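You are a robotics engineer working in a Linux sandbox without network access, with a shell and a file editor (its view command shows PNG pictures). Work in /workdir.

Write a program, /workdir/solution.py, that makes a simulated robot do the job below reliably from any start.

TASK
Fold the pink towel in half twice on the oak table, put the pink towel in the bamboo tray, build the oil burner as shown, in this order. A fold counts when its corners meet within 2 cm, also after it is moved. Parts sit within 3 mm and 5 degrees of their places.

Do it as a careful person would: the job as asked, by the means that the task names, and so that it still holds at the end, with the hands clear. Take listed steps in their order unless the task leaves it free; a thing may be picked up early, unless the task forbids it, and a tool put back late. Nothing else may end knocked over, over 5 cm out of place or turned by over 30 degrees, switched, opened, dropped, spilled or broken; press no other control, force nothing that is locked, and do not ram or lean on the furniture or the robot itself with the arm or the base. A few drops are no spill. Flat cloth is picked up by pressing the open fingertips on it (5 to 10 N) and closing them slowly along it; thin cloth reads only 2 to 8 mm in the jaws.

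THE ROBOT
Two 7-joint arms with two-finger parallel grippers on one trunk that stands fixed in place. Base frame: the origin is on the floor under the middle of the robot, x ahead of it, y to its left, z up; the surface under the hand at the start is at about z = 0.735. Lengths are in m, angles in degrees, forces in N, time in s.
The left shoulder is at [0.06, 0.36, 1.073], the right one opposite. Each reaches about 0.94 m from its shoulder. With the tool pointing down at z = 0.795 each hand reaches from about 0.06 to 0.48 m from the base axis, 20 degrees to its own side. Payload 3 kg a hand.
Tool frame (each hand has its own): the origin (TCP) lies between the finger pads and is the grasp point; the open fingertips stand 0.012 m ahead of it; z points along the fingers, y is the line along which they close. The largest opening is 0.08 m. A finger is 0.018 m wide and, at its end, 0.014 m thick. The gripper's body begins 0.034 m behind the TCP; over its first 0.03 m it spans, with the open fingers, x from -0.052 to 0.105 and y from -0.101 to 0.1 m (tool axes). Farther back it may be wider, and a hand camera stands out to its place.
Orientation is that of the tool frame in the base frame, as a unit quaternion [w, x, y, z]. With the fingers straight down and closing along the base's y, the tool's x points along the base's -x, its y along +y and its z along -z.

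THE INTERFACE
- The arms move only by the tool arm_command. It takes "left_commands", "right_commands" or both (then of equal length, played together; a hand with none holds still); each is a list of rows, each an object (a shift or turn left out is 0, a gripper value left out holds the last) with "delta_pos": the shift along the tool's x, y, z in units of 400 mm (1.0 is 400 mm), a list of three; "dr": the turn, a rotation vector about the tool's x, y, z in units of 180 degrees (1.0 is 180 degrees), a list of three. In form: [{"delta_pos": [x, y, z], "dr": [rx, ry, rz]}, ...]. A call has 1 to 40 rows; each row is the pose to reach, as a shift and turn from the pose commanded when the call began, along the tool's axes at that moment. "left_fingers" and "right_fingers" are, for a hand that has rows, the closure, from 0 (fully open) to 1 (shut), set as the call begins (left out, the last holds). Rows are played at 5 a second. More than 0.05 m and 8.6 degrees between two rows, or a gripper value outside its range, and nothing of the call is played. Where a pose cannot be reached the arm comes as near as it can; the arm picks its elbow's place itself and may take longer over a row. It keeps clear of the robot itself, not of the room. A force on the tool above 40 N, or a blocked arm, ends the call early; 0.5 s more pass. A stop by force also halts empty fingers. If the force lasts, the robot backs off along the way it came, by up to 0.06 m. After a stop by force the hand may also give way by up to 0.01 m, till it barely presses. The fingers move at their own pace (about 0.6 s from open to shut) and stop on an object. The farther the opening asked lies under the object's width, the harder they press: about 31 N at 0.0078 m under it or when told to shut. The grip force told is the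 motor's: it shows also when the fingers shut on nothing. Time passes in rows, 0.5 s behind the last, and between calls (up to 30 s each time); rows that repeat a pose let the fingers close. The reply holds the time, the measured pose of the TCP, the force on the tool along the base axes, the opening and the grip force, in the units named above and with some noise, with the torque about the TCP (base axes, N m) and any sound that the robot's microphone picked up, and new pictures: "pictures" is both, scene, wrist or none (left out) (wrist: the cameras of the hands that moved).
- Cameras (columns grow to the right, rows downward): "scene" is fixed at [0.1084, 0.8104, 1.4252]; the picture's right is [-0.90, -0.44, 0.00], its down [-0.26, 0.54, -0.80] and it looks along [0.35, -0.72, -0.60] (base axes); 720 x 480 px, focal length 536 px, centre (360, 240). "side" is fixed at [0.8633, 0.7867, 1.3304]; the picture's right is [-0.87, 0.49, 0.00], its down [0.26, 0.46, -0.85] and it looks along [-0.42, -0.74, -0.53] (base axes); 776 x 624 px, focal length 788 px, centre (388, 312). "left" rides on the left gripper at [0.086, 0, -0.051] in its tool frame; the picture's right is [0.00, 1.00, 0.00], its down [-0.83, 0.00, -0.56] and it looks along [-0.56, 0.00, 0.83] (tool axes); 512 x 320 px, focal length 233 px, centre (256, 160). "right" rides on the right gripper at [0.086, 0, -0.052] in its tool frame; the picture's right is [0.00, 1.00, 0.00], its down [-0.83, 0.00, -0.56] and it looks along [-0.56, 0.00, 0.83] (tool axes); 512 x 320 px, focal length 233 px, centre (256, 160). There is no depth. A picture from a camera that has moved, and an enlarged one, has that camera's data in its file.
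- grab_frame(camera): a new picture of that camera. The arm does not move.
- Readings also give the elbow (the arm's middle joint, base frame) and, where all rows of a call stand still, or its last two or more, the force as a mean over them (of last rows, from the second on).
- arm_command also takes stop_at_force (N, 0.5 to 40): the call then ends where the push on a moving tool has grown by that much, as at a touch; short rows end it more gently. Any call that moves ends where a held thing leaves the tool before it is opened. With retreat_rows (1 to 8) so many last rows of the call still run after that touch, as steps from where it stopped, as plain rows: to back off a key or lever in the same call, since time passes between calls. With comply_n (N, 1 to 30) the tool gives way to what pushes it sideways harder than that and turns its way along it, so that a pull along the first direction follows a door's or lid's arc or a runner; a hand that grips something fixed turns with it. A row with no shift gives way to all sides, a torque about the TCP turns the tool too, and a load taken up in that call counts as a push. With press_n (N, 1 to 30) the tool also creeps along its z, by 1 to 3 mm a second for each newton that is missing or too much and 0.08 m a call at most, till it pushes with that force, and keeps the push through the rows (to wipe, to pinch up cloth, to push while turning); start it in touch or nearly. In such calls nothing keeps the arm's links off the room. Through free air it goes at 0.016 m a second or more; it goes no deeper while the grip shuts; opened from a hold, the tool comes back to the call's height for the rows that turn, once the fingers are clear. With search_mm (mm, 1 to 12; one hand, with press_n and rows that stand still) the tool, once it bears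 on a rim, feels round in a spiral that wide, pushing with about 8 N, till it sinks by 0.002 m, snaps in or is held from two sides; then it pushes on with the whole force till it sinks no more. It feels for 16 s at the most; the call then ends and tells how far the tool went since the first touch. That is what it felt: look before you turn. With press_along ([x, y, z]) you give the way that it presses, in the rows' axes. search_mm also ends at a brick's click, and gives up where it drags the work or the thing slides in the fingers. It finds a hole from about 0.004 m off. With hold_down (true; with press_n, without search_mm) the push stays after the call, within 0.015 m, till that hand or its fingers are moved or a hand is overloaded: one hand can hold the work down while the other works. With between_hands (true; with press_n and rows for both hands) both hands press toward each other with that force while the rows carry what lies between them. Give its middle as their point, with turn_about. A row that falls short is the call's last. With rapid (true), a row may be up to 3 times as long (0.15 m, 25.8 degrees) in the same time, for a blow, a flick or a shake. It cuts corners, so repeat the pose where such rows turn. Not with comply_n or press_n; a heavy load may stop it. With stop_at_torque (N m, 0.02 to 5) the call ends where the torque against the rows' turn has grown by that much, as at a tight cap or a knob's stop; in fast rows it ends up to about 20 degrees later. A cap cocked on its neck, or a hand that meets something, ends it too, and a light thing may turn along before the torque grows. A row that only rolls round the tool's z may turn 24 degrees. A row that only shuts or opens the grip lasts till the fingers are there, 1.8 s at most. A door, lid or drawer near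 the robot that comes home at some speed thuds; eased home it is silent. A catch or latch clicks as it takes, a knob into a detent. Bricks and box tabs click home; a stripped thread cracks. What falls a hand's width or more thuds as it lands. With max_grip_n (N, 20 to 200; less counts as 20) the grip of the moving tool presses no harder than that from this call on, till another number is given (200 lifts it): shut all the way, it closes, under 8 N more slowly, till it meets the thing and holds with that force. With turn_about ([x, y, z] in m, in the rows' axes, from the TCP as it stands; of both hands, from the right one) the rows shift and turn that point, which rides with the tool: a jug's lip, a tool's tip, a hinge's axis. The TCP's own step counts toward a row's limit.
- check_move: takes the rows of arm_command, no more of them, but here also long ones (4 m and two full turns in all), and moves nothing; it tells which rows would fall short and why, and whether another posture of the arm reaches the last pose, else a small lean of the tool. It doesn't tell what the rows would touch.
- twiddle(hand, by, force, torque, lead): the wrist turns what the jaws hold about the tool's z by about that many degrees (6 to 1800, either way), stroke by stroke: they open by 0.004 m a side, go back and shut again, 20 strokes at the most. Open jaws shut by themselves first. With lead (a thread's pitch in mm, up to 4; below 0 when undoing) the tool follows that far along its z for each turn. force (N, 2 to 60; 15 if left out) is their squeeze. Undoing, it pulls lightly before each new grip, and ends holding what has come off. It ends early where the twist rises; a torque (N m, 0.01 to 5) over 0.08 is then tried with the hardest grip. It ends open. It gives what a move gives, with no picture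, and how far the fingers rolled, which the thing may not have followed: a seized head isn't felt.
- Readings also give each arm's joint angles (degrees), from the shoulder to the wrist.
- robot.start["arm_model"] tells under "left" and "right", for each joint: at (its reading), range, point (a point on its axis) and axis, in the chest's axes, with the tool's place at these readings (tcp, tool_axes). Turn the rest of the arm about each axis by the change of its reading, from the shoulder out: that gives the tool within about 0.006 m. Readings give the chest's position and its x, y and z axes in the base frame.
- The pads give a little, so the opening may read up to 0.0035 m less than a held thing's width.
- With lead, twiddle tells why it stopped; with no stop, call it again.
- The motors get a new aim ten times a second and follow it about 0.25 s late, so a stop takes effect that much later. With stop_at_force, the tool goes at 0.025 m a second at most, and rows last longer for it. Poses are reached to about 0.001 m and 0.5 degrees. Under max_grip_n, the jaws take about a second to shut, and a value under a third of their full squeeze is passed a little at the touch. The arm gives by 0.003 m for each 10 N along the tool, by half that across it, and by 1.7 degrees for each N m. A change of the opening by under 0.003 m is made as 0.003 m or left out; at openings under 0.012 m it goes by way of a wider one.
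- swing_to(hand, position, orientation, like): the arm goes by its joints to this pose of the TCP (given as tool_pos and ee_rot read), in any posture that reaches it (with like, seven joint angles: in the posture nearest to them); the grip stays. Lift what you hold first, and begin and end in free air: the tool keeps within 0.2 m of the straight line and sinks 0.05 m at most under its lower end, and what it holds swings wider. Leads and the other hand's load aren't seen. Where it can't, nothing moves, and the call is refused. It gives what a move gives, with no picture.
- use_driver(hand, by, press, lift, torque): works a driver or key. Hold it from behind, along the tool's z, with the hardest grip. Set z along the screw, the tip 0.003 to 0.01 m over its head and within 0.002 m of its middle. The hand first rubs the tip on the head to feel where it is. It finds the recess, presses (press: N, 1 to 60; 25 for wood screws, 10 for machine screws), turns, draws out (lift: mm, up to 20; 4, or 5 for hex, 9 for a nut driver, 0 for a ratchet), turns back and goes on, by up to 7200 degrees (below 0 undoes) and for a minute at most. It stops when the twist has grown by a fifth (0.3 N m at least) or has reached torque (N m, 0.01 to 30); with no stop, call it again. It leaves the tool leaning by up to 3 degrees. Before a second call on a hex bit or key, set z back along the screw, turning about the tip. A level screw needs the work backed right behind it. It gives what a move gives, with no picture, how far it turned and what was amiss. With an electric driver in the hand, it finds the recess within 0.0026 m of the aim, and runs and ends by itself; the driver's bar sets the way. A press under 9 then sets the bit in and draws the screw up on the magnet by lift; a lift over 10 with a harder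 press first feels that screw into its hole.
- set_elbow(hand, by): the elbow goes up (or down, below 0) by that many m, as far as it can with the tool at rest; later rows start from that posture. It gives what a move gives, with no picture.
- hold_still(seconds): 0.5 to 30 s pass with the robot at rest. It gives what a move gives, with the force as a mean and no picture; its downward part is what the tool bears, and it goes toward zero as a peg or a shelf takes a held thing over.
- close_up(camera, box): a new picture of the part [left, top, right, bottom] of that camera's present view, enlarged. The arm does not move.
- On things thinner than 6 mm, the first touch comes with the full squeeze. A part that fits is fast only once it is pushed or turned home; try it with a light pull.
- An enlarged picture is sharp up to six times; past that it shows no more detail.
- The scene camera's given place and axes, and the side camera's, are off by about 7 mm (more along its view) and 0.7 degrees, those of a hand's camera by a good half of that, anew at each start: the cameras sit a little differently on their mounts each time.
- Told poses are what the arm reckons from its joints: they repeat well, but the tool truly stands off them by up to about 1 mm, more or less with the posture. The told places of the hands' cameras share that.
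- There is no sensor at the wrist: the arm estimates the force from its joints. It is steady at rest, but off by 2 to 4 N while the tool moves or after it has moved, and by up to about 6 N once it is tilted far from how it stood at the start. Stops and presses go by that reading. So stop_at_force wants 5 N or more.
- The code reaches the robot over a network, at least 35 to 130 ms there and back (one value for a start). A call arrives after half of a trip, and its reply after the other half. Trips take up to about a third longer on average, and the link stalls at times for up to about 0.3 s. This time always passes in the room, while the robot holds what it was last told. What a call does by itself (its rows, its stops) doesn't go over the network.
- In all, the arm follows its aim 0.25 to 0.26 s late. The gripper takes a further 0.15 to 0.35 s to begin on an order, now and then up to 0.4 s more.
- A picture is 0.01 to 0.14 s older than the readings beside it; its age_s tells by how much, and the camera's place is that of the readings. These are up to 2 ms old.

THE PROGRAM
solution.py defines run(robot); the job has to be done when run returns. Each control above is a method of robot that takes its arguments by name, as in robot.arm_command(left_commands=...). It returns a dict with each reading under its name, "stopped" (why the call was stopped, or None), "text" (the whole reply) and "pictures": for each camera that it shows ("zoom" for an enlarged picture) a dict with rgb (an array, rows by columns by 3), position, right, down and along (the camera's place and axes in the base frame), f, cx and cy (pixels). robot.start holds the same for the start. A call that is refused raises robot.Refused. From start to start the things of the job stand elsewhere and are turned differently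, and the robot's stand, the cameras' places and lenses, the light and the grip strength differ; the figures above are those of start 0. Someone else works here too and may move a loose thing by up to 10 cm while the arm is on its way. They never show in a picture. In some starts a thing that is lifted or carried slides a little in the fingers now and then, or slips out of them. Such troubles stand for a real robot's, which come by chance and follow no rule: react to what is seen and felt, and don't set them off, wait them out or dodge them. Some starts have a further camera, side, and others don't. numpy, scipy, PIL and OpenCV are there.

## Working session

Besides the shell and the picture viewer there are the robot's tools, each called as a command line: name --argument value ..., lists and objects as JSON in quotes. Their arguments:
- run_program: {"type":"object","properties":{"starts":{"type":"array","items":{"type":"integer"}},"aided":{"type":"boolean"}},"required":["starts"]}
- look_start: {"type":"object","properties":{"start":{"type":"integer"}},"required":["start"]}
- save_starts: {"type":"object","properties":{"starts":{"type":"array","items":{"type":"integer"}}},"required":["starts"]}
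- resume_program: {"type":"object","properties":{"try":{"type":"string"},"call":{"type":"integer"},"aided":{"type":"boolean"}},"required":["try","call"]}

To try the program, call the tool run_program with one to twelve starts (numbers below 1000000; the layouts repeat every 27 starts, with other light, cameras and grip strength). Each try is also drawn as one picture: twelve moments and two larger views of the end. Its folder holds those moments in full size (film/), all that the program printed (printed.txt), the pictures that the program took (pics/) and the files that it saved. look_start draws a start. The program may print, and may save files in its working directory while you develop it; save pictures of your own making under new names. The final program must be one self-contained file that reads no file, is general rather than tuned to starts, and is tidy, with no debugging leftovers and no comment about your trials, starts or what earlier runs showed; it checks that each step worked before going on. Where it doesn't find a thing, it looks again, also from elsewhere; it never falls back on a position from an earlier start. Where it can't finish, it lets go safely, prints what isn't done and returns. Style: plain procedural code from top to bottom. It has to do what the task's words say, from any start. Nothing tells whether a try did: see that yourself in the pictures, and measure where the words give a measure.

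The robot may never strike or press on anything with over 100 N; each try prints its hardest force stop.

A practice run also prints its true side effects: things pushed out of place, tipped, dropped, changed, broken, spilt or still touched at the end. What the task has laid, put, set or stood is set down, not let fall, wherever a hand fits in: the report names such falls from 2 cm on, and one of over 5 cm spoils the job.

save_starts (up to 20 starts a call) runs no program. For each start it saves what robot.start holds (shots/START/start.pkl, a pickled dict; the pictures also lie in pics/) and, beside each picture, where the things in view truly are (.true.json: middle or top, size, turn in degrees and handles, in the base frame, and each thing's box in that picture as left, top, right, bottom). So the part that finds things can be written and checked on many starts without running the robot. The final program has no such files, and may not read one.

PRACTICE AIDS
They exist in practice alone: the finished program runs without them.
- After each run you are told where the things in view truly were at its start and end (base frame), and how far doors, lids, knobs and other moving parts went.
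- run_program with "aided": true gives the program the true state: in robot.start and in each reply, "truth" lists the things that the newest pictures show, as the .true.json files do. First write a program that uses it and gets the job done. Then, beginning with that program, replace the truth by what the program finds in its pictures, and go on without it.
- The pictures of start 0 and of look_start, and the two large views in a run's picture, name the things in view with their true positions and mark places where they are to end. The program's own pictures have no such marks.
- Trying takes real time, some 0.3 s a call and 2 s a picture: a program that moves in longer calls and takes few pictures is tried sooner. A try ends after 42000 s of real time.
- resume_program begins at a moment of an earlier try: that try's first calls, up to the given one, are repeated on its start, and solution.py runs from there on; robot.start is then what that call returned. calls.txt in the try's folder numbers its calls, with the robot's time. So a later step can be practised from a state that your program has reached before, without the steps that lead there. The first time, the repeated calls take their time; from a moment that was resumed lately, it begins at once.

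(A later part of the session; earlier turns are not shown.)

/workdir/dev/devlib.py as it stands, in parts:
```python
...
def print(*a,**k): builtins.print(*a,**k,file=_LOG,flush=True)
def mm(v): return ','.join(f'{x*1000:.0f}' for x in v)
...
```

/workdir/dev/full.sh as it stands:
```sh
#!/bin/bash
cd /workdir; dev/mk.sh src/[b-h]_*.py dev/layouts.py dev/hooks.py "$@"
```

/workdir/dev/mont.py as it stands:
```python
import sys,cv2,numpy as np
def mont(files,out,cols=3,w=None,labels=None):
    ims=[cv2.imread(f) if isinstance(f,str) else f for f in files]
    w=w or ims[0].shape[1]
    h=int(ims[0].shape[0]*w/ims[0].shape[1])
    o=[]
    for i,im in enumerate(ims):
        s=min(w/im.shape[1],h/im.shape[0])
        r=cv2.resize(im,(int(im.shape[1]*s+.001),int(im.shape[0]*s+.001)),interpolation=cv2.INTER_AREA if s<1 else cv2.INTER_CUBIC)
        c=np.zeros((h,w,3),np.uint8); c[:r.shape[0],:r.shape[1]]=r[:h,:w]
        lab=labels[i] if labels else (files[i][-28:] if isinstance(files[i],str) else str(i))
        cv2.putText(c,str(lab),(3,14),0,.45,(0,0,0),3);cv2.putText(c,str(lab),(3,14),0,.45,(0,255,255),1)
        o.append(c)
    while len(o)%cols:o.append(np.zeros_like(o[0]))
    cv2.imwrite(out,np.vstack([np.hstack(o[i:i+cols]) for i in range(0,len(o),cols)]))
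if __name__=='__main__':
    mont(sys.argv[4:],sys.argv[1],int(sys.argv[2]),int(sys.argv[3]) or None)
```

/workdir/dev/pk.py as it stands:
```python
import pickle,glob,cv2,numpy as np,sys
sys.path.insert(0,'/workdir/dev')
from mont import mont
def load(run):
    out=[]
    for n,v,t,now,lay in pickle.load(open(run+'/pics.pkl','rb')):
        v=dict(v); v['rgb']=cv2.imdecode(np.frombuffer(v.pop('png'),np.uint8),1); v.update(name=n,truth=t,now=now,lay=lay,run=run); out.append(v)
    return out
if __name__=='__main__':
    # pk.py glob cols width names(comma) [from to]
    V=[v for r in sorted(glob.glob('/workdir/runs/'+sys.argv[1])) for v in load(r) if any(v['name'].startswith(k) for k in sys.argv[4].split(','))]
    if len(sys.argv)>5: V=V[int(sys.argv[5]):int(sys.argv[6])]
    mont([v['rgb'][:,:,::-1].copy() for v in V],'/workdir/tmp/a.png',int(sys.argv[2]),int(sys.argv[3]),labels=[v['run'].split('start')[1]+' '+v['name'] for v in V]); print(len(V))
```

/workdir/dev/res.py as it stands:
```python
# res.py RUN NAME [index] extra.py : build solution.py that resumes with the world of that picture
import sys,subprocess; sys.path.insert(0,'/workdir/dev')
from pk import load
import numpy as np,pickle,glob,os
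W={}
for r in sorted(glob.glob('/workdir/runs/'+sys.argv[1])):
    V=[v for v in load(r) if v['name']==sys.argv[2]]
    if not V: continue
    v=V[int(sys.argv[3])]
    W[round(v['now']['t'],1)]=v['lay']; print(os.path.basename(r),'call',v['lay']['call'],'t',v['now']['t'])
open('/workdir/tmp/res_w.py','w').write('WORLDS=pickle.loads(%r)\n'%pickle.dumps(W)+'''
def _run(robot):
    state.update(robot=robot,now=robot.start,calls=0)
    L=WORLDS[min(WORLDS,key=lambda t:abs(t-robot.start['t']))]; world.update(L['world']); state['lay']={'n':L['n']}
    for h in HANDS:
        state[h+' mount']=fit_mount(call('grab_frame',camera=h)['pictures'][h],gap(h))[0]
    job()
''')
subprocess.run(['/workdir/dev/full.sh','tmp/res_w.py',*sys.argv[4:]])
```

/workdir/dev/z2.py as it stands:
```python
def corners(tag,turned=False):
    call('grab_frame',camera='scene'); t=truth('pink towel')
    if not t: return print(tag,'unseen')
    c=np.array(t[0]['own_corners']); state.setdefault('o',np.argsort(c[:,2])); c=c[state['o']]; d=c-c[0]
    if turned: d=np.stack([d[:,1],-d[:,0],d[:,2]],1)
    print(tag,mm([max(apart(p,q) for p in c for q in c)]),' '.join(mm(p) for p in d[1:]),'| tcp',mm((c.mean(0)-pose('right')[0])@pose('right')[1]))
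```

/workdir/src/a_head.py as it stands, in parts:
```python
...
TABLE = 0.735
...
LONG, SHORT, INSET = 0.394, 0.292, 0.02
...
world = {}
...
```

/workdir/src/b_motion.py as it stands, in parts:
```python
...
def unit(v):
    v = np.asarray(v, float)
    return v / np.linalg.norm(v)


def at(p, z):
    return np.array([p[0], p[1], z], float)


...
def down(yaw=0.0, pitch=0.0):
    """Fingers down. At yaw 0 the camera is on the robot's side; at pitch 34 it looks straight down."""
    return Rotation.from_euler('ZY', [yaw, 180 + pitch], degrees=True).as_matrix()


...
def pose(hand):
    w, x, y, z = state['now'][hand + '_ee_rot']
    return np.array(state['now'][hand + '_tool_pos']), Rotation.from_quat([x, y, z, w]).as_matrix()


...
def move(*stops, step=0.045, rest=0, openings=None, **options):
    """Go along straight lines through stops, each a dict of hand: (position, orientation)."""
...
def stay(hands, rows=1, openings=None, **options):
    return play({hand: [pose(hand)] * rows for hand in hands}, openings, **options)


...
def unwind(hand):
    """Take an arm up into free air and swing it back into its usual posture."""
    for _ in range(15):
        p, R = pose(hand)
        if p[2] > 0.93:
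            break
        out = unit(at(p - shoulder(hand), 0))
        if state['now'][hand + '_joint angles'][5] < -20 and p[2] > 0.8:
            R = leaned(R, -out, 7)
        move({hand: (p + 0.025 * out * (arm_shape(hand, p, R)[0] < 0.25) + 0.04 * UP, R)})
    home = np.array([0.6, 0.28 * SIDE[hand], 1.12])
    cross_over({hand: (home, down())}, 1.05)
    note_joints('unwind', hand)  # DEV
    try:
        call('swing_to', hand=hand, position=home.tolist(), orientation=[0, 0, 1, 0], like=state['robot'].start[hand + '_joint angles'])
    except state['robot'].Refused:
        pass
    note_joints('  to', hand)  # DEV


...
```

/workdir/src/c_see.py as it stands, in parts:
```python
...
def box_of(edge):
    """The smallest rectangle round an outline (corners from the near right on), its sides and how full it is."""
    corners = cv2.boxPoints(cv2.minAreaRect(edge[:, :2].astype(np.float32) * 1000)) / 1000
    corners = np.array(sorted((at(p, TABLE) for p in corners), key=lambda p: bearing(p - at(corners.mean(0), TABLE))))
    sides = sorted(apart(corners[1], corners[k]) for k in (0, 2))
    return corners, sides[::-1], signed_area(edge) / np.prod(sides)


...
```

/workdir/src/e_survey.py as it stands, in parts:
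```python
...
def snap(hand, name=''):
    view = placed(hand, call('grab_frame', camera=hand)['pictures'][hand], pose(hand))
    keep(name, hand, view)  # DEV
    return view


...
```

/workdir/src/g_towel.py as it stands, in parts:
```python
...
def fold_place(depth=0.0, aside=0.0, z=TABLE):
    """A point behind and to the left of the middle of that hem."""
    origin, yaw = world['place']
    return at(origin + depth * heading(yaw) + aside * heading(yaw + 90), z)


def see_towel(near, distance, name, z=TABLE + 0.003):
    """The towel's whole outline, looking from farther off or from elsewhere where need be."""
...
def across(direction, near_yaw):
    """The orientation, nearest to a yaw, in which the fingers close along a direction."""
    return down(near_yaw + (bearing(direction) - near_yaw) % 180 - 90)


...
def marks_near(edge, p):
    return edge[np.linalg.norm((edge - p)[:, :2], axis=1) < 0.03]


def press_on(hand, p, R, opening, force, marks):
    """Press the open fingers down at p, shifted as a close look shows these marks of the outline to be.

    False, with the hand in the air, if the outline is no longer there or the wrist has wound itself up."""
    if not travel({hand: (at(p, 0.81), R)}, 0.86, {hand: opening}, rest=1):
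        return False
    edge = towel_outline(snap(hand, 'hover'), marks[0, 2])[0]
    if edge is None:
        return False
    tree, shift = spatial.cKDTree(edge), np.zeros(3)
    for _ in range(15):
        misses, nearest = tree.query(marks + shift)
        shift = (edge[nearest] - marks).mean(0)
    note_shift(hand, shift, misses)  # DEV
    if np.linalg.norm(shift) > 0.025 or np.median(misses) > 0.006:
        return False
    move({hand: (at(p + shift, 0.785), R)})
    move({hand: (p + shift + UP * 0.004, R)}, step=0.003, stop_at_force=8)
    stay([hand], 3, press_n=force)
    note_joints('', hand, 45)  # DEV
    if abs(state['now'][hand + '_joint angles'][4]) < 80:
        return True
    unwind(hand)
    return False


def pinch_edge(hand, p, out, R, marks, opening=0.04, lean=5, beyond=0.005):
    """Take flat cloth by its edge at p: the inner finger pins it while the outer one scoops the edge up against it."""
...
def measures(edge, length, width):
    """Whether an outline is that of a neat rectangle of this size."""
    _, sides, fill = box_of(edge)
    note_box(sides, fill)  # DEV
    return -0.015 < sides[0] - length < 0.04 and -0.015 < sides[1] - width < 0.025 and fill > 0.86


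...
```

resume_program --try "030_start2" --call 130 --aided true

```text
start 2: the program ran to its end; ended at 289 s after 31 calls; force stops 0; side effects: none; picture: runs/033_start2/film.png
truly, at the start (base frame, m): pink towel middle [0.55, -0.074, 0.754], its own corners [[0.551, -0.006, 0.738], [0.428, -0.101, 0.738], [0.634, -0.185, 0.74], [0.641, 0.035, 0.741]], 34% lying open; oak table top [0.685, -0.09, 0.735], turned -90.0 degrees; bamboo tray top [0.545, -0.435, 0.74], turned -90.0 degrees; burner base middle [0.613, 0.245, 0.746], turned -90.0 degrees; unlit tealight middle [0.49, 0.094, 0.743], turned -142.0 degrees; burner chimney middle [0.748, 0.223, 0.769], turned -14.0 degrees; oil dish middle [0.482, 0.295, 0.749], turned 95.0 degrees; geranium oil bottle middle [0.432, 0.41, 0.765], turned -139.0 degrees; geranium oil bottle middle [0.462, 0.034, 0.765], turned 160.0 degrees; burner parts tray middle [0.535, 0.255, 0.739], turned -90.0 degrees; bamboo tray middle [0.545, -0.435, 0.745], turned -90.0 degrees; oil burner leaflet middle [0.824, -0.043, 0.868], turned -93.0 degrees
truly, at the end (base frame, m): pink towel middle [0.554, -0.435, 0.76], its own corners [[0.635, -0.511, 0.748], [0.622, -0.519, 0.752], [0.619, -0.522, 0.743], [0.631, -0.508, 0.765]], 22% lying open; oak table top [0.685, -0.09, 0.735], turned -90.0 degrees; bamboo tray top [0.545, -0.435, 0.74], turned -90.0 degrees; burner base middle [0.613, 0.245, 0.746], turned -90.0 degrees; unlit tealight middle [0.486, 0.188, 0.747], turned 8.0 degrees; burner chimney middle [0.748, 0.223, 0.769], turned -14.0 degrees; oil dish middle [0.482, 0.295, 0.749], turned 95.0 degrees; geranium oil bottle middle [0.432, 0.41, 0.765], turned -139.0 degrees;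 geranium oil bottle middle [0.526, 0.387, 0.765], turned 160.0 degrees; bamboo tray middle [0.545, -0.435, 0.745], turned -90.0 degrees; burner parts tray middle [0.535, 0.255, 0.739], turned -90.0 degrees
truly, parts that move: foot soak pump slides from 0 (shut) to 13 (open) mm: -0 at the start, -0 to -0 on the way, -0 at the end; tan lotion pump slides from 0 (shut) to 13 (open) mm: -0 at the start, -0 to -0 on the way, -0 at the end
```

```bash
cd /workdir && cat runs/033_start2/log.txt | cut -c1-150; python3 dev/pk.py '033_start2' 3 450 hover,top,tray
```

```text
@4 PACKET spread 4 : 2,2,6 -1,-1,12 3,0,22 | centre-tray -97,257
before 4 2,2,6 -1,-1,12 3,0,22 | tcp 47,-88,208
  r shift -4,1 (1.1)    r [45, 22, -14, 156, 59, 6, -69] @14 bite gap 10.7 z 750
held 13 -3,4,16 0,-4,23 2,9,42 | tcp 24,-2,-7
up 15 -3,5,16 -1,-4,22 6,9,42 | tcp 23,-3,-7
over 22 -7,7,18 -8,9,26 5,21,48 | tcp 18,1,-6
down 13 -7,7,19 -8,9,26 -1,13,40 | tcp 21,0,-4
open 10 1,-2,17 0,-8,22 0,2,35 | tcp 22,16,7
@30 TRAY spread 19 : 16,11,5 3,3,9 12,14,22 | centre-tray 8,1
  box 190,156 fill 0.85
after 19 3,-3,9 11,-16,5 14,-12,22 | tcp -99,-79,202
END t 289.2 calls 31
6
```

View /workdir/tmp/a.png

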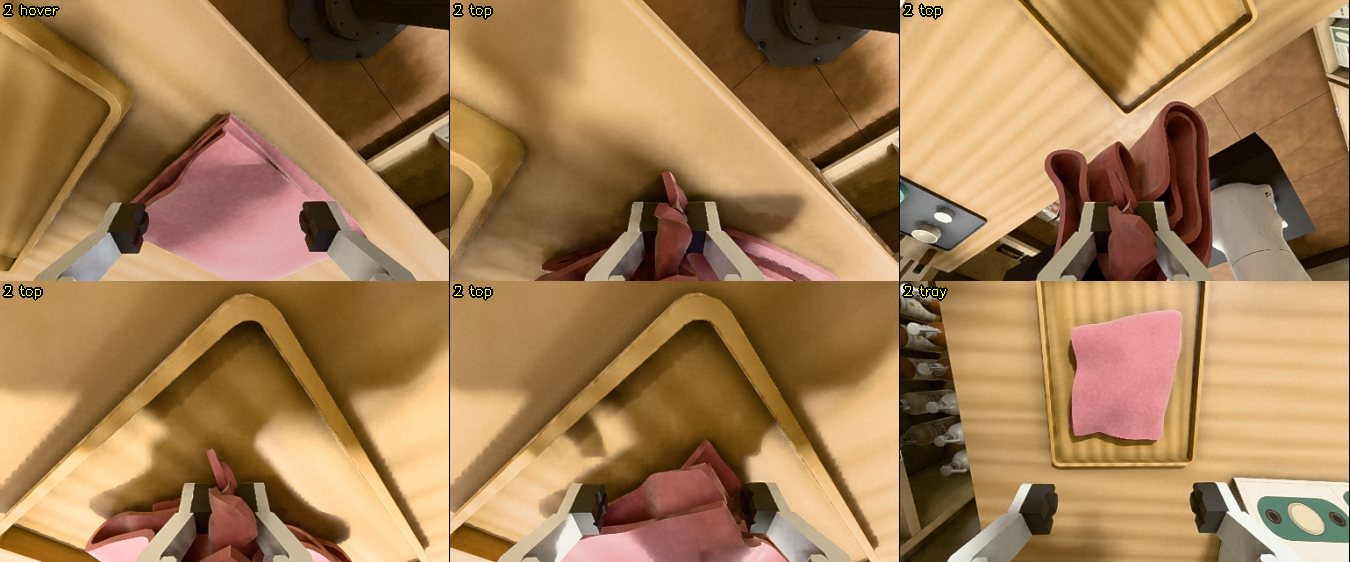

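```bash
cd /workdir && cat > dev/z3.py <<'E'
def job():
    edge = see_towel(fold_place(0.05, -0.07), 0.27, 'packet', TABLE + 0.012); corners('before')
    hand, (centre, _) = 'right', world['bamboo']
    nr, fr, fl, nl = box_of(edge)[0]; out=unit(nr-nl); D=0.045
    spot = edge[np.argmin(np.linalg.norm((edge - nr - D*unit(fr-nr))[:, :2], axis=1))]
    R = across(out, 0)
    pinch_edge(hand, spot, out, R, marks_near(edge, spot), 0.052, 18, 0.01); corners('held'); snap(hand,'top')
    p = pose(hand)[0]; R1 = down(90)
    move({hand: (at(p, 0.78), R)}, {hand: (at(p - 0.04 * out, 0.86), R)}, {hand: (at(p - 0.15 * out, 0.95), R)}, {hand: (at(p - 0.17 * out, 0.99), R)}, step=0.02); corners('up')
    centre=centre+(0,D-0.073,0)
    move({hand: (at(centre - (0.11, 0, 0), 0.99), R1)}, step=0.025, rest=3); corners('over',1); snap(hand,'top')
    move(*({hand: (at(centre + (x, 0, 0), z), R1)} for x, z in ((-0.115, 0.955), (-0.1, 0.935), (-0.04, 0.91), (0.02, 0.865), (0.06, 0.81), (0.07, 0.78))), step=0.015); corners('down',1); snap(hand,'top')
    stay([hand],1,{hand:0.05}); corners('open',1); snap(hand,'top')
    move(*({hand: (at(centre + (x, 0, 0), z), R1)} for x, z in ((0.1, 0.78), (0.14, 0.783), (0.15, 0.84))), step=0.015)
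    measures(see_towel(world['bamboo'][0], 0.3, 'tray', TABLE + 0.017), LONG / 2, SHORT / 2); corners('after',1)
E
python3 dev/res.py '030_start[258]' packet -1 dev/z2.py dev/z3.py >/dev/null
```

```text
(no output)
```

resume_program --try "030_start2" --call 130 --aided true

```text
start 2: the program ran to its end; ended at 293 s after 36 calls; force stops 0; side effects: none; picture: runs/034_start2/film.png
truly, at the start (base frame, m): pink towel middle [0.55, -0.074, 0.754], its own corners [[0.551, -0.006, 0.738], [0.428, -0.101, 0.738], [0.634, -0.185, 0.74], [0.641, 0.035, 0.741]], 34% lying open; oak table top [0.685, -0.09, 0.735], turned -90.0 degrees; bamboo tray top [0.545, -0.435, 0.74], turned -90.0 degrees; burner base middle [0.613, 0.245, 0.746], turned -90.0 degrees; unlit tealight middle [0.49, 0.094, 0.743], turned -142.0 degrees; burner chimney middle [0.748, 0.223, 0.769], turned -14.0 degrees; oil dish middle [0.482, 0.295, 0.749], turned 95.0 degrees; geranium oil bottle middle [0.432, 0.41, 0.765], turned -139.0 degrees; geranium oil bottle middle [0.462, 0.034, 0.765], turned 160.0 degrees; burner parts tray middle [0.535, 0.255, 0.739], turned -90.0 degrees; bamboo tray middle [0.545, -0.435, 0.745], turned -90.0 degrees; oil burner leaflet middle [0.824, -0.043, 0.868], turned -93.0 degrees
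truly, at the end (base frame, m): pink towel middle [0.449, -0.179, 0.747], its own corners [[0.373, -0.268, 0.751], [0.376, -0.265, 0.745], [0.374, -0.267, 0.739], [0.377, -0.267, 0.761]], 26% lying open; oak table top [0.685, -0.09, 0.735], turned -90.0 degrees; bamboo tray top [0.545, -0.435, 0.74], turned -90.0 degrees; burner base middle [0.613, 0.245, 0.746], turned -90.0 degrees; unlit tealight middle [0.486, 0.188, 0.747], turned 8.0 degrees; burner chimney middle [0.748, 0.223, 0.769], turned -14.0 degrees; oil dish middle [0.482, 0.295, 0.749], turned 95.0 degrees; geranium oil bottle middle [0.432, 0.41, 0.765], turned -139.0 degrees; geranium oil bottle middle [0.526, 0.387, 0.765], turned 160.0 degrees; bamboo tray middle [0.545, -0.435, 0.745], turned -90.0 degrees; oil burner leaflet middle [0.824, -0.043, 0.868], turned -93.0 degrees; burner parts tray middle [0.535, 0.255, 0.739], turned -90.0 degrees
```

```bash
cd /workdir && cat runs/034_start2/log.txt | cut -c1-150; python3 dev/pk.py '034_start2' 5 360 top,tray
```

```text
@4 PACKET spread 4 : 2,2,6 -1,-1,12 3,0,22 | centre-tray -97,257
before 4 2,2,6 -1,-1,12 3,0,22 | tcp 47,-88,208
  r shift 1,4 (0.4)    r [64, 27, -43, 150, 90, 34, -59]   unwind r [42, -2, -33, 114, -2, 69, 10]     to r [67, -4, -57, 114, -4, 68, 11]
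held 4 2,2,6 -1,-1,12 3,0,22 | tcp 224,13,371
up 4 2,2,6 -1,-1,12 3,0,22 | tcp 226,-165,240
over 4 2,-2,6 -1,1,12 0,-3,22 | tcp -197,62,242
down 4 2,-2,6 -1,1,12 0,-3,22 | tcp -197,240,30
open 4 2,-2,6 -1,1,12 0,-3,22 | tcp -197,240,30
@33 TRAY spread 4 : 2,2,6 -1,-1,12 3,0,22 | centre-tray -97,257
@35 TRAY spread 4 : 2,2,6 -1,-1,12 3,0,22 | centre-tray -97,257
  box 201,153 fill 0.94
after 4 2,-2,6 -1,1,12 0,-3,22 | tcp 50,-64,323
END t 292.6 calls 36
6
```

View /workdir/tmp/a.png

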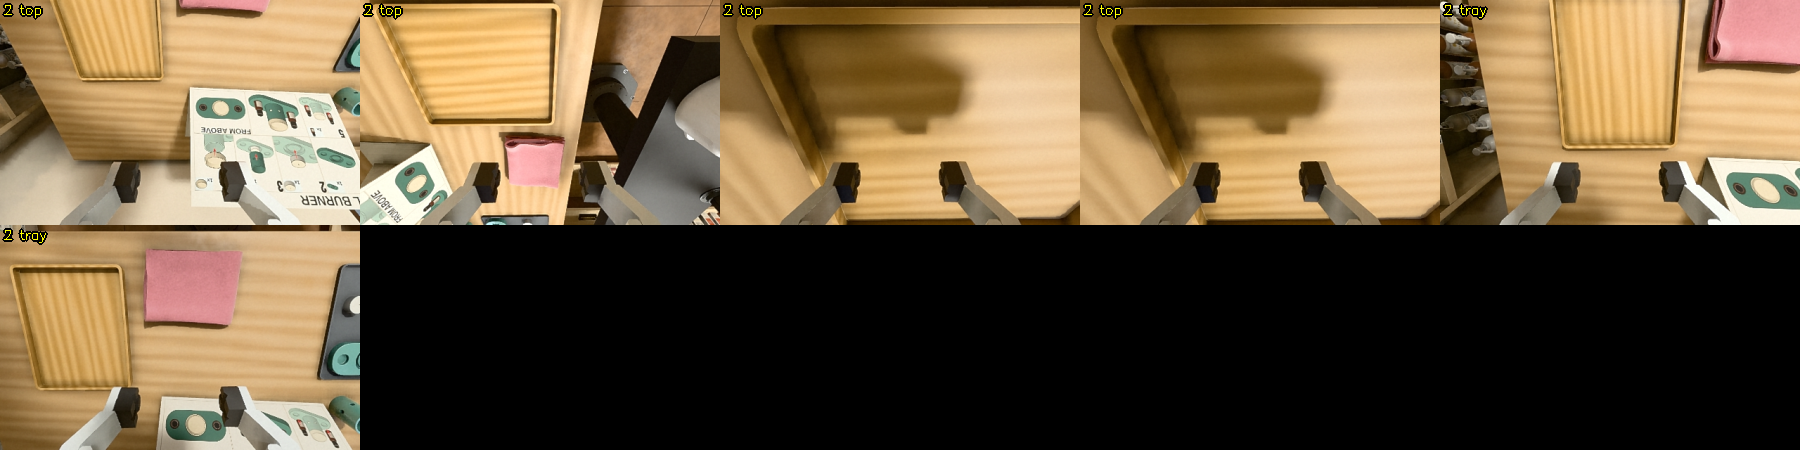

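```bash
cd /workdir && sed -i "s/if abs(state\['now'\]\[hand + '_joint angles'\]\[4\]) < 80:/if abs(state['now'][hand + '_joint angles'][4]) < 110:/" src/g_towel.py && sed -i "s/home = np.array(\[0.6, 0.28 \* SIDE\[hand\], 1.12\])/home = np.array([0.68, 0.28 * SIDE[hand], 1.11])/" src/b_motion.py && python3 dev/res.py '030_start[258]' packet -1 dev/z2.py dev/z3.py >/dev/null
```

```text
(no output)
```

resume_program --try "030_start2" --call 130 --aided true

```text
start 2: the program ran to its end; ended at 285 s after 31 calls; force stops 0; side effects: none; picture: runs/035_start2/film.png
truly, at the start (base frame, m): pink towel middle [0.55, -0.074, 0.754], its own corners [[0.551, -0.006, 0.738], [0.428, -0.101, 0.738], [0.634, -0.185, 0.74], [0.641, 0.035, 0.741]], 34% lying open; oak table top [0.685, -0.09, 0.735], turned -90.0 degrees; bamboo tray top [0.545, -0.435, 0.74], turned -90.0 degrees; burner base middle [0.613, 0.245, 0.746], turned -90.0 degrees; unlit tealight middle [0.49, 0.094, 0.743], turned -142.0 degrees; burner chimney middle [0.748, 0.223, 0.769], turned -14.0 degrees; oil dish middle [0.482, 0.295, 0.749], turned 95.0 degrees; geranium oil bottle middle [0.432, 0.41, 0.765], turned -139.0 degrees; geranium oil bottle middle [0.462, 0.034, 0.765], turned 160.0 degrees; burner parts tray middle [0.535, 0.255, 0.739], turned -90.0 degrees; bamboo tray middle [0.545, -0.435, 0.745], turned -90.0 degrees; oil burner leaflet middle [0.824, -0.043, 0.868], turned -93.0 degrees
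truly, at the end (base frame, m): pink towel middle [0.541, -0.459, 0.754], its own corners [[0.661, -0.503, 0.747], [0.662, -0.495, 0.743], [0.484, -0.541, 0.747], [0.656, -0.503, 0.758]], 27% lying open; oak table top [0.685, -0.09, 0.735], turned -90.0 degrees; bamboo tray top [0.545, -0.435, 0.74], turned -90.0 degrees; burner base middle [0.613, 0.245, 0.746], turned -90.0 degrees; unlit tealight middle [0.486, 0.188, 0.747], turned 8.0 degrees; burner chimney middle [0.748, 0.223, 0.769], turned -14.0 degrees; oil dish middle [0.482, 0.295, 0.749], turned 95.0 degrees; geranium oil bottle middle [0.432, 0.41, 0.765], turned -139.0 degrees; geranium oil bottle middle [0.526, 0.387, 0.765], turned 160.0 degrees; bamboo tray middle [0.545, -0.435, 0.745], turned -90.0 degrees; burner parts tray middle [0.535, 0.255, 0.739], turned -90.0 degrees
```

```bash
cd /workdir && cat runs/035_start2/log.txt | cut -c1-150; python3 dev/pk.py '035_start2' 5 360 top,tray
```

```text
@4 PACKET spread 4 : 2,2,6 -1,-1,12 3,0,22 | centre-tray -97,257
before 4 2,2,6 -1,-1,12 3,0,22 | tcp 47,-88,208
  r shift 1,4 (0.3)    r [64, 27, -43, 150, 90, 34, -59] @14 edge gap 8.5 z 759
held 30 4,9,15 0,9,36 8,29,52 | tcp 28,-13,-11
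up 55 43,-1,208 38,10,232 46,31,237 | tcp 38,-9,39
over 68 50,12,219 43,23,246 51,45,249 | tcp 40,-9,43
down 158 52,-149,31 45,-142,56 52,-120,62 | tcp 41,29,-5
open 172 42,-167,20 34,-168,24 33,-159,33 | tcp 51,8,13
@30 TRAY spread 184 : -1,-8,4 -178,-46,4 -6,-8,15 | centre-tray -5,-23
  box 221,156 fill 0.88
after 184 46,-178,-4 38,-177,0 38,-172,11 | tcp -91,-75,208
END t 284.9 calls 31
5
```

View /workdir/tmp/a.png

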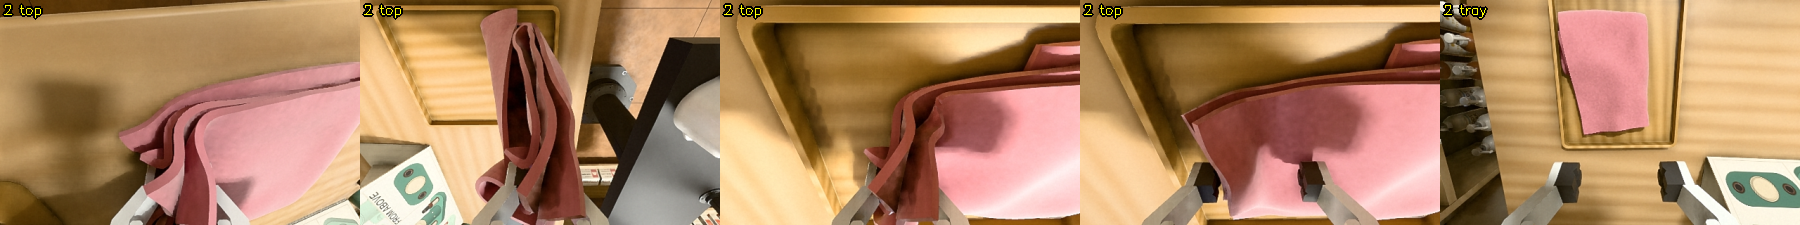

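```bash
cd /workdir && cat > dev/z3.py <<'E'
def job():
    edge = see_towel(fold_place(0.05, -0.07), 0.27, 'packet', TABLE + 0.012); corners('before')
    hand, (centre, _) = 'right', world['bamboo']
    nr, fr, fl, nl = box_of(edge)[0]; out=unit(fr-nr)
    spot = edge[np.argmin(np.linalg.norm((edge - (0.45*fr+0.55*fl))[:, :2], axis=1))]
    R = across(out, 90)
    pinch_edge(hand, spot, out, R, marks_near(edge, spot), 0.06, 16, 0.008); corners('held'); snap(hand,'top')
    p = pose(hand)[0]; print(mm(p-centre))
    move({hand: (at(p, 0.79), R)},step=0.01)
    way=((p[0]-centre[0]+0.04,p[1]-centre[1]-0.01,0.8,70),(0.045,0.18,0.81,25),(0.025,0.12,0.81,0))
    move(*({hand: (at(centre + (x, y, 0), z), down(yaw))} for x, y, z, yaw in way), step=0.012); corners('turned',-1); snap(hand,'top')
    way=((0.005,0.05,0.805,0),(0,-0.03,0.795,0),(0,-0.06,0.78,0))
    move(*({hand: (at(centre + (x, y, 0), z), down(yaw))} for x, y, z, yaw in way), step=0.012); corners('down',-1); snap(hand,'top')
    stay([hand],1,{hand:0.06}); corners('open',-1); snap(hand,'top')
    move(*({hand: (at(centre + (0, y, 0), z), down())} for y, z in ((-0.08, 0.785), (-0.1, 0.84))), step=0.015)
    measures(see_towel(world['bamboo'][0], 0.3, 'tray', TABLE + 0.017), LONG / 2, SHORT / 2); corners('after',-1)
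E
sed -i 's/d=np.stack(\[d\[:,1\],-d\[:,0\],d\[:,2\]\],1)/d=np.stack([d[:,1]*turned,-d[:,0]*turned,d[:,2]],1)/' dev/z2.py
python3 dev/res.py '030_start[258]' packet -1 dev/z2.py dev/z3.py >/dev/null
```

```text
(no output)
```

resume_program --try "030_start2" --call 130 --aided true

```text
start 2: the program ran to its end; ended at 281 s after 30 calls; force stops 0; side effects: none; picture: runs/036_start2/film.png
truly, at the start (base frame, m): pink towel middle [0.55, -0.074, 0.754], its own corners [[0.551, -0.006, 0.738], [0.428, -0.101, 0.738], [0.634, -0.185, 0.74], [0.641, 0.035, 0.741]], 34% lying open; oak table top [0.685, -0.09, 0.735], turned -90.0 degrees; bamboo tray top [0.545, -0.435, 0.74], turned -90.0 degrees; burner base middle [0.613, 0.245, 0.746], turned -90.0 degrees; unlit tealight middle [0.49, 0.094, 0.743], turned -142.0 degrees; burner chimney middle [0.748, 0.223, 0.769], turned -14.0 degrees; oil dish middle [0.482, 0.295, 0.749], turned 95.0 degrees; geranium oil bottle middle [0.432, 0.41, 0.765], turned -139.0 degrees; geranium oil bottle middle [0.462, 0.034, 0.765], turned 160.0 degrees; burner parts tray middle [0.535, 0.255, 0.739], turned -90.0 degrees; bamboo tray middle [0.545, -0.435, 0.745], turned -90.0 degrees; oil burner leaflet middle [0.824, -0.043, 0.868], turned -93.0 degrees
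truly, at the end (base frame, m): pink towel middle [0.537, -0.468, 0.753], its own corners [[0.445, -0.397, 0.755], [0.447, -0.403, 0.75], [0.452, -0.387, 0.744], [0.448, -0.395, 0.765]], 25% lying open; oak table top [0.685, -0.09, 0.735], turned -90.0 degrees; bamboo tray top [0.545, -0.435, 0.74], turned -90.0 degrees; burner base middle [0.613, 0.245, 0.746], turned -90.0 degrees; unlit tealight middle [0.486, 0.188, 0.747], turned 8.0 degrees; burner chimney middle [0.748, 0.223, 0.769], turned -14.0 degrees; oil dish middle [0.482, 0.295, 0.749], turned 95.0 degrees; geranium oil bottle middle [0.432, 0.41, 0.765], turned -139.0 degrees; geranium oil bottle middle [0.526, 0.387, 0.765], turned 160.0 degrees; bamboo tray middle [0.545, -0.435, 0.745], turned -90.0 degrees; burner parts tray middle [0.535, 0.255, 0.739], turned -90.0 degrees
truly, parts that move: tan lotion pump slides from 0 (shut) to 13 (open) mm: -0 at the start, -0 to -0 on the way, -0 at the end; foot soak pump slides from 0 (shut) to 13 (open) mm: -0 at the start, -0 to -0 on the way, -0 at the end
```

```bash
cd /workdir && cat runs/036_start2/log.txt | cut -c1-150; python3 dev/pk.py '036_start2' 5 360 top,tray
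```

```text
@4 PACKET spread 4 : 2,2,6 -1,-1,12 3,0,22 | centre-tray -97,257
before 4 2,2,6 -1,-1,12 3,0,22 | tcp 47,-88,208
  r shift -4,-1 (0.5) @14 edge gap 13.3 z 756
held 5 2,2,6 -1,-1,12 4,0,22 | tcp 101,95,35
-67,266,1
turned 6 4,2,5 -0,-1,11 -2,1,20 | tcp 102,74,62
down 16 16,-4,6 10,-7,11 8,-3,21 | tcp 97,100,27
open 17 16,-5,6 10,-7,11 8,-4,21 | tcp 97,100,27
@29 TRAY spread 17 : -5,-16,6 -7,-10,11 -4,-8,21 | centre-tray -9,-32
  box 201,162 fill 0.93
after 17 16,-5,6 10,-7,11 8,-4,21 | tcp 67,42,265
END t 281.0 calls 30
5
```

View /workdir/tmp/a.png

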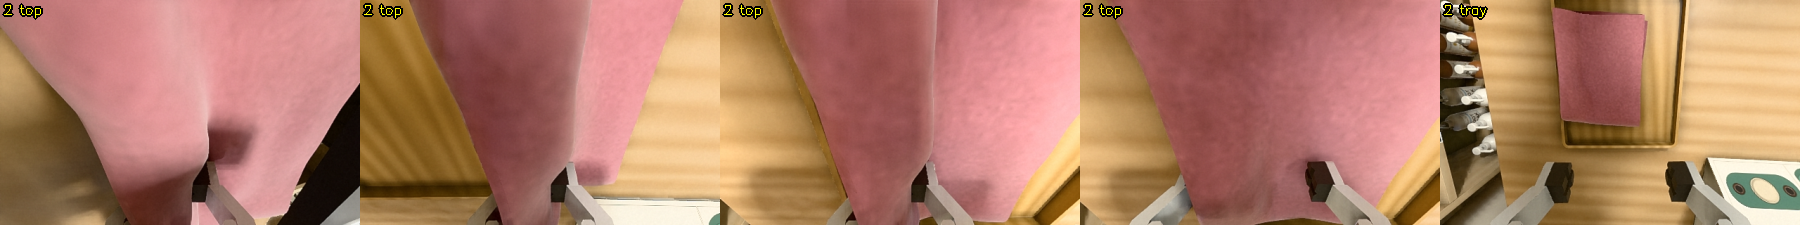

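```bash
cd /workdir && python3 - <<'E'
s=open('dev/z3.py').read()
s=s.replace("way=((0.005,0.05,0.805,0),(0,-0.03,0.795,0),(0,-0.06,0.78,0))","way=WAY").replace("((-0.08, 0.785), (-0.1, 0.84))","((-0.05, 0.785), (-0.08, 0.84))").replace("(0, y, 0), z), down())","(0.01, y, 0), z), down())")
s=s.replace("; snap(hand,'top')","")
s="WAY=((0.015,0.12,0.85,0),(0.01,0.10,0.88,0),(0.01,0.04,0.875,0),(0.01,0.0,0.84,0),(0.01,-0.025,0.8,0),(0.01,-0.03,0.78,0))\n"+s
open('dev/z3.py','w').write(s)
E
python3 dev/res.py '030_start[258]' packet -1 dev/z2.py dev/z3.py >/dev/null
```

```text
(no output)
```

resume_program --try "030_start2" --call 130 --aided true

```text
start 2: the program ran to its end; ended at 282 s after 26 calls; force stops 0; side effects: none; picture: runs/037_start2/film.png
truly, at the start (base frame, m): pink towel middle [0.55, -0.074, 0.754], its own corners [[0.551, -0.006, 0.738], [0.428, -0.101, 0.738], [0.634, -0.185, 0.74], [0.641, 0.035, 0.741]], 34% lying open; oak table top [0.685, -0.09, 0.735], turned -90.0 degrees; bamboo tray top [0.545, -0.435, 0.74], turned -90.0 degrees; burner base middle [0.613, 0.245, 0.746], turned -90.0 degrees; unlit tealight middle [0.49, 0.094, 0.743], turned -142.0 degrees; burner chimney middle [0.748, 0.223, 0.769], turned -14.0 degrees; oil dish middle [0.482, 0.295, 0.749], turned 95.0 degrees; geranium oil bottle middle [0.432, 0.41, 0.765], turned -139.0 degrees; geranium oil bottle middle [0.462, 0.034, 0.765], turned 160.0 degrees; burner parts tray middle [0.535, 0.255, 0.739], turned -90.0 degrees; bamboo tray middle [0.545, -0.435, 0.745], turned -90.0 degrees; oil burner leaflet middle [0.824, -0.043, 0.868], turned -93.0 degrees
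truly, at the end (base frame, m): pink towel middle [0.55, -0.452, 0.753], its own corners [[0.459, -0.386, 0.755], [0.457, -0.393, 0.75], [0.456, -0.381, 0.745], [0.468, -0.384, 0.766]], 26% lying open; oak table top [0.685, -0.09, 0.735], turned -90.0 degrees; bamboo tray top [0.545, -0.435, 0.74], turned -90.0 degrees; burner base middle [0.613, 0.245, 0.746], turned -90.0 degrees; unlit tealight middle [0.486, 0.188, 0.747], turned 8.0 degrees; burner chimney middle [0.748, 0.223, 0.769], turned -14.0 degrees; oil dish middle [0.482, 0.295, 0.749], turned 95.0 degrees; geranium oil bottle middle [0.432, 0.41, 0.765], turned -139.0 degrees; geranium oil bottle middle [0.526, 0.387, 0.765], turned 160.0 degrees; bamboo tray middle [0.545, -0.435, 0.745], turned -90.0 degrees; burner parts tray middle [0.535, 0.255, 0.739], turned -90.0 degrees
truly, parts that move: tan lotion pump slides from 0 (shut) to 13 (open) mm: -0 at the start, -0 to -0 on the way, -0 at the end; foot soak pump slides from 0 (shut) to 13 (open) mm: -0 at the start, -0 to -0 on the way, -0 at the end
```

```bash
cd /workdir && cat runs/037_start2/log.txt | cut -c1-150; sed -i '1s/.*/WAY=((0.015,0.05,0.805,0),(0.01,-0.02,0.795,0),(0.01,-0.03,0.78,0))/' dev/z3.py; python3 dev/res.py '030_start[258]' packet -1 dev/z2.py dev/z3.py >/dev/null
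```

```text
@4 PACKET spread 4 : 2,2,6 -1,-1,12 3,0,22 | centre-tray -97,257
before 4 2,2,6 -1,-1,12 3,0,22 | tcp 47,-88,208
  r shift -4,-0 (0.6) @14 edge gap 12.9 z 756
held 4 3,2,6 0,-1,12 4,0,21 | tcp 103,96,35
-68,267,1
turned 6 3,2,6 -1,-1,12 -3,1,22 | tcp 100,76,62
down 13 12,2,5 5,3,10 3,12,21 | tcp 95,77,25
open 14 12,1,6 5,2,11 3,12,22 | tcp 96,77,25
@25 TRAY spread 14 : 1,-12,5 3,-5,10 12,-3,21 | centre-tray 4,-16
  box 198,158 fill 0.93
after 14 12,1,5 5,3,10 3,12,21 | tcp 56,49,261
END t 281.3 calls 26
```

resume_program --try "030_start5" --call 124 --aided true

```text
start 5: the program ran to its end; ended at 261 s after 26 calls; force stops 0; side effects: none; picture: runs/038_start5/film.png
truly, at the start (base frame, m): pink towel middle [0.576, -0.082, 0.755], its own corners [[0.574, -0.012, 0.738], [0.458, -0.119, 0.738], [0.675, -0.184, 0.74], [0.64, 0.035, 0.738]], 32% lying open; oak table top [0.685, -0.09, 0.735], turned -90.0 degrees; bamboo tray top [0.545, -0.435, 0.74], turned -90.0 degrees; burner base middle [0.663, 0.135, 0.746], turned -102.0 degrees; unlit tealight middle [0.378, 0.168, 0.743], turned -67.0 degrees; burner chimney middle [0.425, 0.45, 0.769], turned -5.0 degrees; oil dish middle [0.643, 0.396, 0.745], turned 69.0 degrees; geranium oil bottle middle [0.588, 0.144, 0.769], turned 2.0 degrees; geranium oil bottle middle [0.46, 0.334, 0.765], turned -103.0 degrees; burner parts tray middle [0.589, 0.161, 0.739], turned -102.0 degrees; bamboo tray middle [0.545, -0.435, 0.745], turned -90.0 degrees; oil burner leaflet middle [0.888, 0.007, 0.868], turned -91.0 degrees
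truly, at the end (base frame, m): pink towel middle [0.548, -0.427, 0.753], its own corners [[0.455, -0.352, 0.755], [0.468, -0.351, 0.752], [0.472, -0.329, 0.747], [0.467, -0.352, 0.765]], 28% lying open; oak table top [0.685, -0.09, 0.735], turned -90.0 degrees; bamboo tray top [0.545, -0.435, 0.74], turned -90.0 degrees; burner base middle [0.665, 0.132, 0.746], turned -100.0 degrees; unlit tealight middle [0.378, 0.168, 0.743], turned -67.0 degrees; burner chimney middle [0.425, 0.45, 0.769], turned -5.0 degrees; oil dish middle [0.643, 0.396, 0.745], turned 69.0 degrees; geranium oil bottle middle [0.584, 0.225, 0.769], turned 5.0 degrees; geranium oil bottle middle [0.46, 0.334, 0.765], turned -103.0 degrees; bamboo tray middle [0.545, -0.435, 0.745], turned -90.0 degrees; till cash key middle [0.259, 0.637, 1.074], slid to -0.0 (shut 0.0, open 0.002); till void key middle [0.259, 0.706, 1.096], slid to -0.0 (shut 0.0, open 0.002)
truly, parts that move: till cash key slides from 0 (shut) to 2 (open) mm: -0 at the start, -0 to -0 on the way, -0 at the end; till void key slides from 0 (shut) to 2 (open) mm: -0 at the start, -0 to -0 on the way, -0 at the end
```

resume_program --try "030_start8" --call 159 --aided true

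```text
start 8: the program ran to its end; ended at 339 s after 26 calls; force stops 1, the hardest at 40 N; side effects: none; picture: runs/039_start8/film.png
truly, at the start (base frame, m): pink towel middle [0.531, -0.011, 0.754], its own corners [[0.498, 0.057, 0.738], [0.431, -0.084, 0.738], [0.66, -0.074, 0.739], [0.541, 0.123, 0.738]], 33% lying open; oak table top [0.635, -0.04, 0.735], turned -90.0 degrees; bamboo tray top [0.495, -0.385, 0.74], turned -90.0 degrees; burner base middle [0.563, 0.295, 0.746], turned -90.0 degrees; unlit tealight middle [0.483, 0.228, 0.747], turned -147.0 degrees; burner chimney middle [0.391, 0.335, 0.773], turned -169.0 degrees; oil dish middle [0.396, 0.109, 0.745], turned 22.0 degrees; geranium oil bottle middle [0.681, 0.257, 0.765], turned 138.0 degrees; geranium oil bottle middle [0.33, 0.258, 0.765], turned 41.0 degrees; burner parts tray middle [0.485, 0.305, 0.739], turned -90.0 degrees; oil burner leaflet middle [0.848, -0.075, 0.868], turned -93.0 degrees; bamboo tray middle [0.495, -0.385, 0.745], turned -90.0 degrees
truly, at the end (base frame, m): pink towel middle [0.498, -0.382, 0.754], its own corners [[0.4, -0.317, 0.758], [0.407, -0.318, 0.753], [0.409, -0.299, 0.743], [0.4, -0.332, 0.764]], 27% lying open; oak table top [0.635, -0.04, 0.735], turned -90.0 degrees; bamboo tray top [0.495, -0.385, 0.74], turned -90.0 degrees; burner base middle [0.563, 0.295, 0.746], turned -90.0 degrees; unlit tealight middle [0.483, 0.228, 0.747], turned -147.0 degrees; burner chimney middle [0.391, 0.335, 0.773], turned -169.0 degrees; oil dish middle [0.396, 0.241, 0.749], turned -68.0 degrees; geranium oil bottle middle [0.677, 0.283, 0.765], turned 138.0 degrees; geranium oil bottle middle [0.396, 0.443, 0.765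], turned 91.0 degrees; bamboo tray middle [0.495, -0.385, 0.745], turned -90.0 degrees; burner parts tray middle [0.485, 0.305, 0.739], turned -90.0 degrees; oil burner leaflet middle [0.848, -0.075, 0.868], turned -93.0 degrees
```

```bash
cd /workdir && cat runs/03[89]_*/log.txt | grep -v "PACKET\|END\|^open"| cut -c1-150; python3 dev/pk.py '03[789]_*' 3 400 tray
```

```text
before 14 -1,0,6 -1,-10,10 3,3,19 | tcp 43,-103,205
  r shift 0,0 (0.4) @14 edge gap 12.2 z 758
held 14 0,0,6 0,-10,10 2,4,19 | tcp 110,95,35
-67,262,3
turned 12 -0,1,7 -0,-9,11 -0,3,20 | tcp 98,88,61
down 29 22,-5,4 24,-17,7 24,-6,17 | tcp 90,116,24
@25 TRAY spread 29 : -4,-22,5 -17,-23,8 -5,-23,18 | centre-tray 2,5
  box 208,179 fill 0.88
after 29 22,-4,5 23,-17,8 23,-5,18 | tcp 51,87,255
before 18 3,1,6 -5,-4,13 13,-1,20 | tcp 38,-97,204
  r shift 1,-0 (0.7) @14 edge gap 10.4 z 759
held 18 3,1,7 -4,-4,14 13,1,20 | tcp 109,92,37
-47,279,4
turned 16 6,2,6 -2,-3,12 13,1,18 | tcp 106,76,62
down 35 19,-1,10 18,-9,15 34,-8,21 | tcp 104,97,25
@25 TRAY spread 34 : -2,-19,10 -9,-18,15 -9,-33,21 | centre-tray -0,2
  box 203,169 fill 0.92
after 34 19,-2,10 18,-9,15 33,-9,21 | tcp 64,68,261
3
```

View /workdir/tmp/a.png

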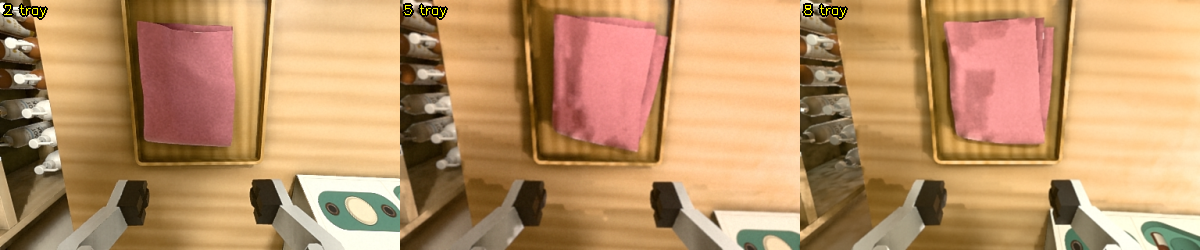

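```bash
cd /workdir && cat > dev/z3.py <<'E'
def job():
    edge = see_towel(fold_place(0.05, -0.07), 0.27, 'packet', TABLE + 0.012); corners('before')
    hand, (centre, _) = 'right', world['bamboo']
    nr, fr, fl, nl = box_of(edge)[0]; out=unit(fr-nr)
    spot = edge[np.argmin(np.linalg.norm((edge - (0.55*fr+0.45*fl))[:, :2], axis=1))]
    R = across(out, 90)
    pinch_edge(hand, spot, out, R, marks_near(edge, spot), 0.06, 18, 0.008)
    p = pose(hand)[0]
    move(*({hand: (at(p-s*out, z), R)} for s,z in ((0,0.79),(0.03,0.84),(0.08,0.875),(0.1,0.93))),step=0.015); corners('up')
    move({hand: (at(centre + (0, 0.07, 0), 0.93), down())}, step=0.02, rest=2); corners('over',-1); snap('left','top')
    way=((0.07,0.9),(0.05,0.878),(0.01,0.855),(-0.025,0.815),(-0.035,0.78))
    move(*({hand: (at(centre + (0, y, 0), z), down())} for y, z in way), step=0.012); corners('down',-1)
    stay([hand],1,{hand:0.06})
    move(*({hand: (at(centre + (0, y, 0), z), down())} for y, z in ((-0.055, 0.785), (-0.08, 0.84))), step=0.015)
    measures(see_towel(world['bamboo'][0], 0.3, 'tray', TABLE + 0.017), LONG / 2, SHORT / 2); corners('after',-1)
E
python3 dev/res.py '030_start[258]' packet -1 dev/z2.py dev/z3.py >/dev/null
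```

```text
(no output)
```

resume_program --try "030_start5" --call 124 --aided true

```text
start 5: the program ran to its end; ended at 262 s after 26 calls; force stops 0; side effects: none; picture: runs/040_start5/film.png
truly, at the start (base frame, m): pink towel middle [0.576, -0.082, 0.755], its own corners [[0.574, -0.012, 0.738], [0.458, -0.119, 0.738], [0.675, -0.184, 0.74], [0.64, 0.035, 0.738]], 32% lying open; oak table top [0.685, -0.09, 0.735], turned -90.0 degrees; bamboo tray top [0.545, -0.435, 0.74], turned -90.0 degrees; burner base middle [0.663, 0.135, 0.746], turned -102.0 degrees; unlit tealight middle [0.378, 0.168, 0.743], turned -67.0 degrees; burner chimney middle [0.425, 0.45, 0.769], turned -5.0 degrees; oil dish middle [0.643, 0.396, 0.745], turned 69.0 degrees; geranium oil bottle middle [0.588, 0.144, 0.769], turned 2.0 degrees; geranium oil bottle middle [0.46, 0.334, 0.765], turned -103.0 degrees; burner parts tray middle [0.589, 0.161, 0.739], turned -102.0 degrees; bamboo tray middle [0.545, -0.435, 0.745], turned -90.0 degrees; oil burner leaflet middle [0.888, 0.007, 0.868], turned -91.0 degrees
truly, at the end (base frame, m): pink towel middle [0.553, -0.447, 0.757], its own corners [[0.45, -0.408, 0.744], [0.465, -0.409, 0.743], [0.464, -0.44, 0.743], [0.469, -0.376, 0.743]], 25% lying open; oak table top [0.685, -0.09, 0.735], turned -90.0 degrees; bamboo tray top [0.545, -0.435, 0.74], turned -90.0 degrees; burner base middle [0.665, 0.132, 0.746], turned -100.0 degrees; unlit tealight middle [0.378, 0.168, 0.743], turned -67.0 degrees; burner chimney middle [0.425, 0.45, 0.769], turned -5.0 degrees; oil dish middle [0.643, 0.396, 0.745], turned 69.0 degrees; geranium oil bottle middle [0.584, 0.225, 0.769], turned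 5.0 degrees; geranium oil bottle middle [0.46, 0.334, 0.765], turned -103.0 degrees; bamboo tray middle [0.545, -0.435, 0.745], turned -90.0 degrees; till cash key middle [0.259, 0.637, 1.074], slid to -0.0 (shut 0.0, open 0.002); till void key middle [0.259, 0.706, 1.096], slid to -0.0 (shut 0.0, open 0.002)
truly, parts that move: till cash key slides from 0 (shut) to 2 (open) mm: -0 at the start, -0 to -0 on the way, -0 at the end; till void key slides from 0 (shut) to 2 (open) mm: -0 at the start, -0 to -0 on the way, -0 at the end
```

resume_program --try "030_start8" --call 159 --aided true

```text
start 8: the program ran to its end; ended at 342 s after 26 calls; force stops 0; side effects: none; picture: runs/041_start8/film.png
truly, at the start (base frame, m): pink towel middle [0.531, -0.011, 0.754], its own corners [[0.498, 0.057, 0.738], [0.431, -0.084, 0.738], [0.66, -0.074, 0.739], [0.541, 0.123, 0.738]], 33% lying open; oak table top [0.635, -0.04, 0.735], turned -90.0 degrees; bamboo tray top [0.495, -0.385, 0.74], turned -90.0 degrees; burner base middle [0.563, 0.295, 0.746], turned -90.0 degrees; unlit tealight middle [0.483, 0.228, 0.747], turned -147.0 degrees; burner chimney middle [0.391, 0.335, 0.773], turned -169.0 degrees; oil dish middle [0.396, 0.109, 0.745], turned 22.0 degrees; geranium oil bottle middle [0.681, 0.257, 0.765], turned 138.0 degrees; geranium oil bottle middle [0.33, 0.258, 0.765], turned 41.0 degrees; burner parts tray middle [0.485, 0.305, 0.739], turned -90.0 degrees; oil burner leaflet middle [0.848, -0.075, 0.868], turned -93.0 degrees; bamboo tray middle [0.495, -0.385, 0.745], turned -90.0 degrees
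truly, at the end (base frame, m): pink towel middle [0.496, -0.391, 0.754], its own corners [[0.389, -0.344, 0.756], [0.395, -0.352, 0.749], [0.396, -0.323, 0.743], [0.403, -0.346, 0.764]], 26% lying open; oak table top [0.635, -0.04, 0.735], turned -90.0 degrees; bamboo tray top [0.495, -0.385, 0.74], turned -90.0 degrees; burner base middle [0.563, 0.295, 0.746], turned -90.0 degrees; unlit tealight middle [0.483, 0.228, 0.747], turned -147.0 degrees; burner chimney middle [0.391, 0.335, 0.773], turned -169.0 degrees; oil dish middle [0.396, 0.241, 0.749], turned -68.0 degrees; geranium oil bottle middle [0.677, 0.283, 0.765], turned 138.0 degrees; geranium oil bottle middle [0.396, 0.443, 0.765], turned 91.0 degrees; bamboo tray middle [0.495, -0.385, 0.745], turned -90.0 degrees; burner parts tray middle [0.485, 0.305, 0.739], turned -90.0 degrees; oil burner leaflet middle [0.848, -0.075, 0.868], turned -93.0 degrees
```

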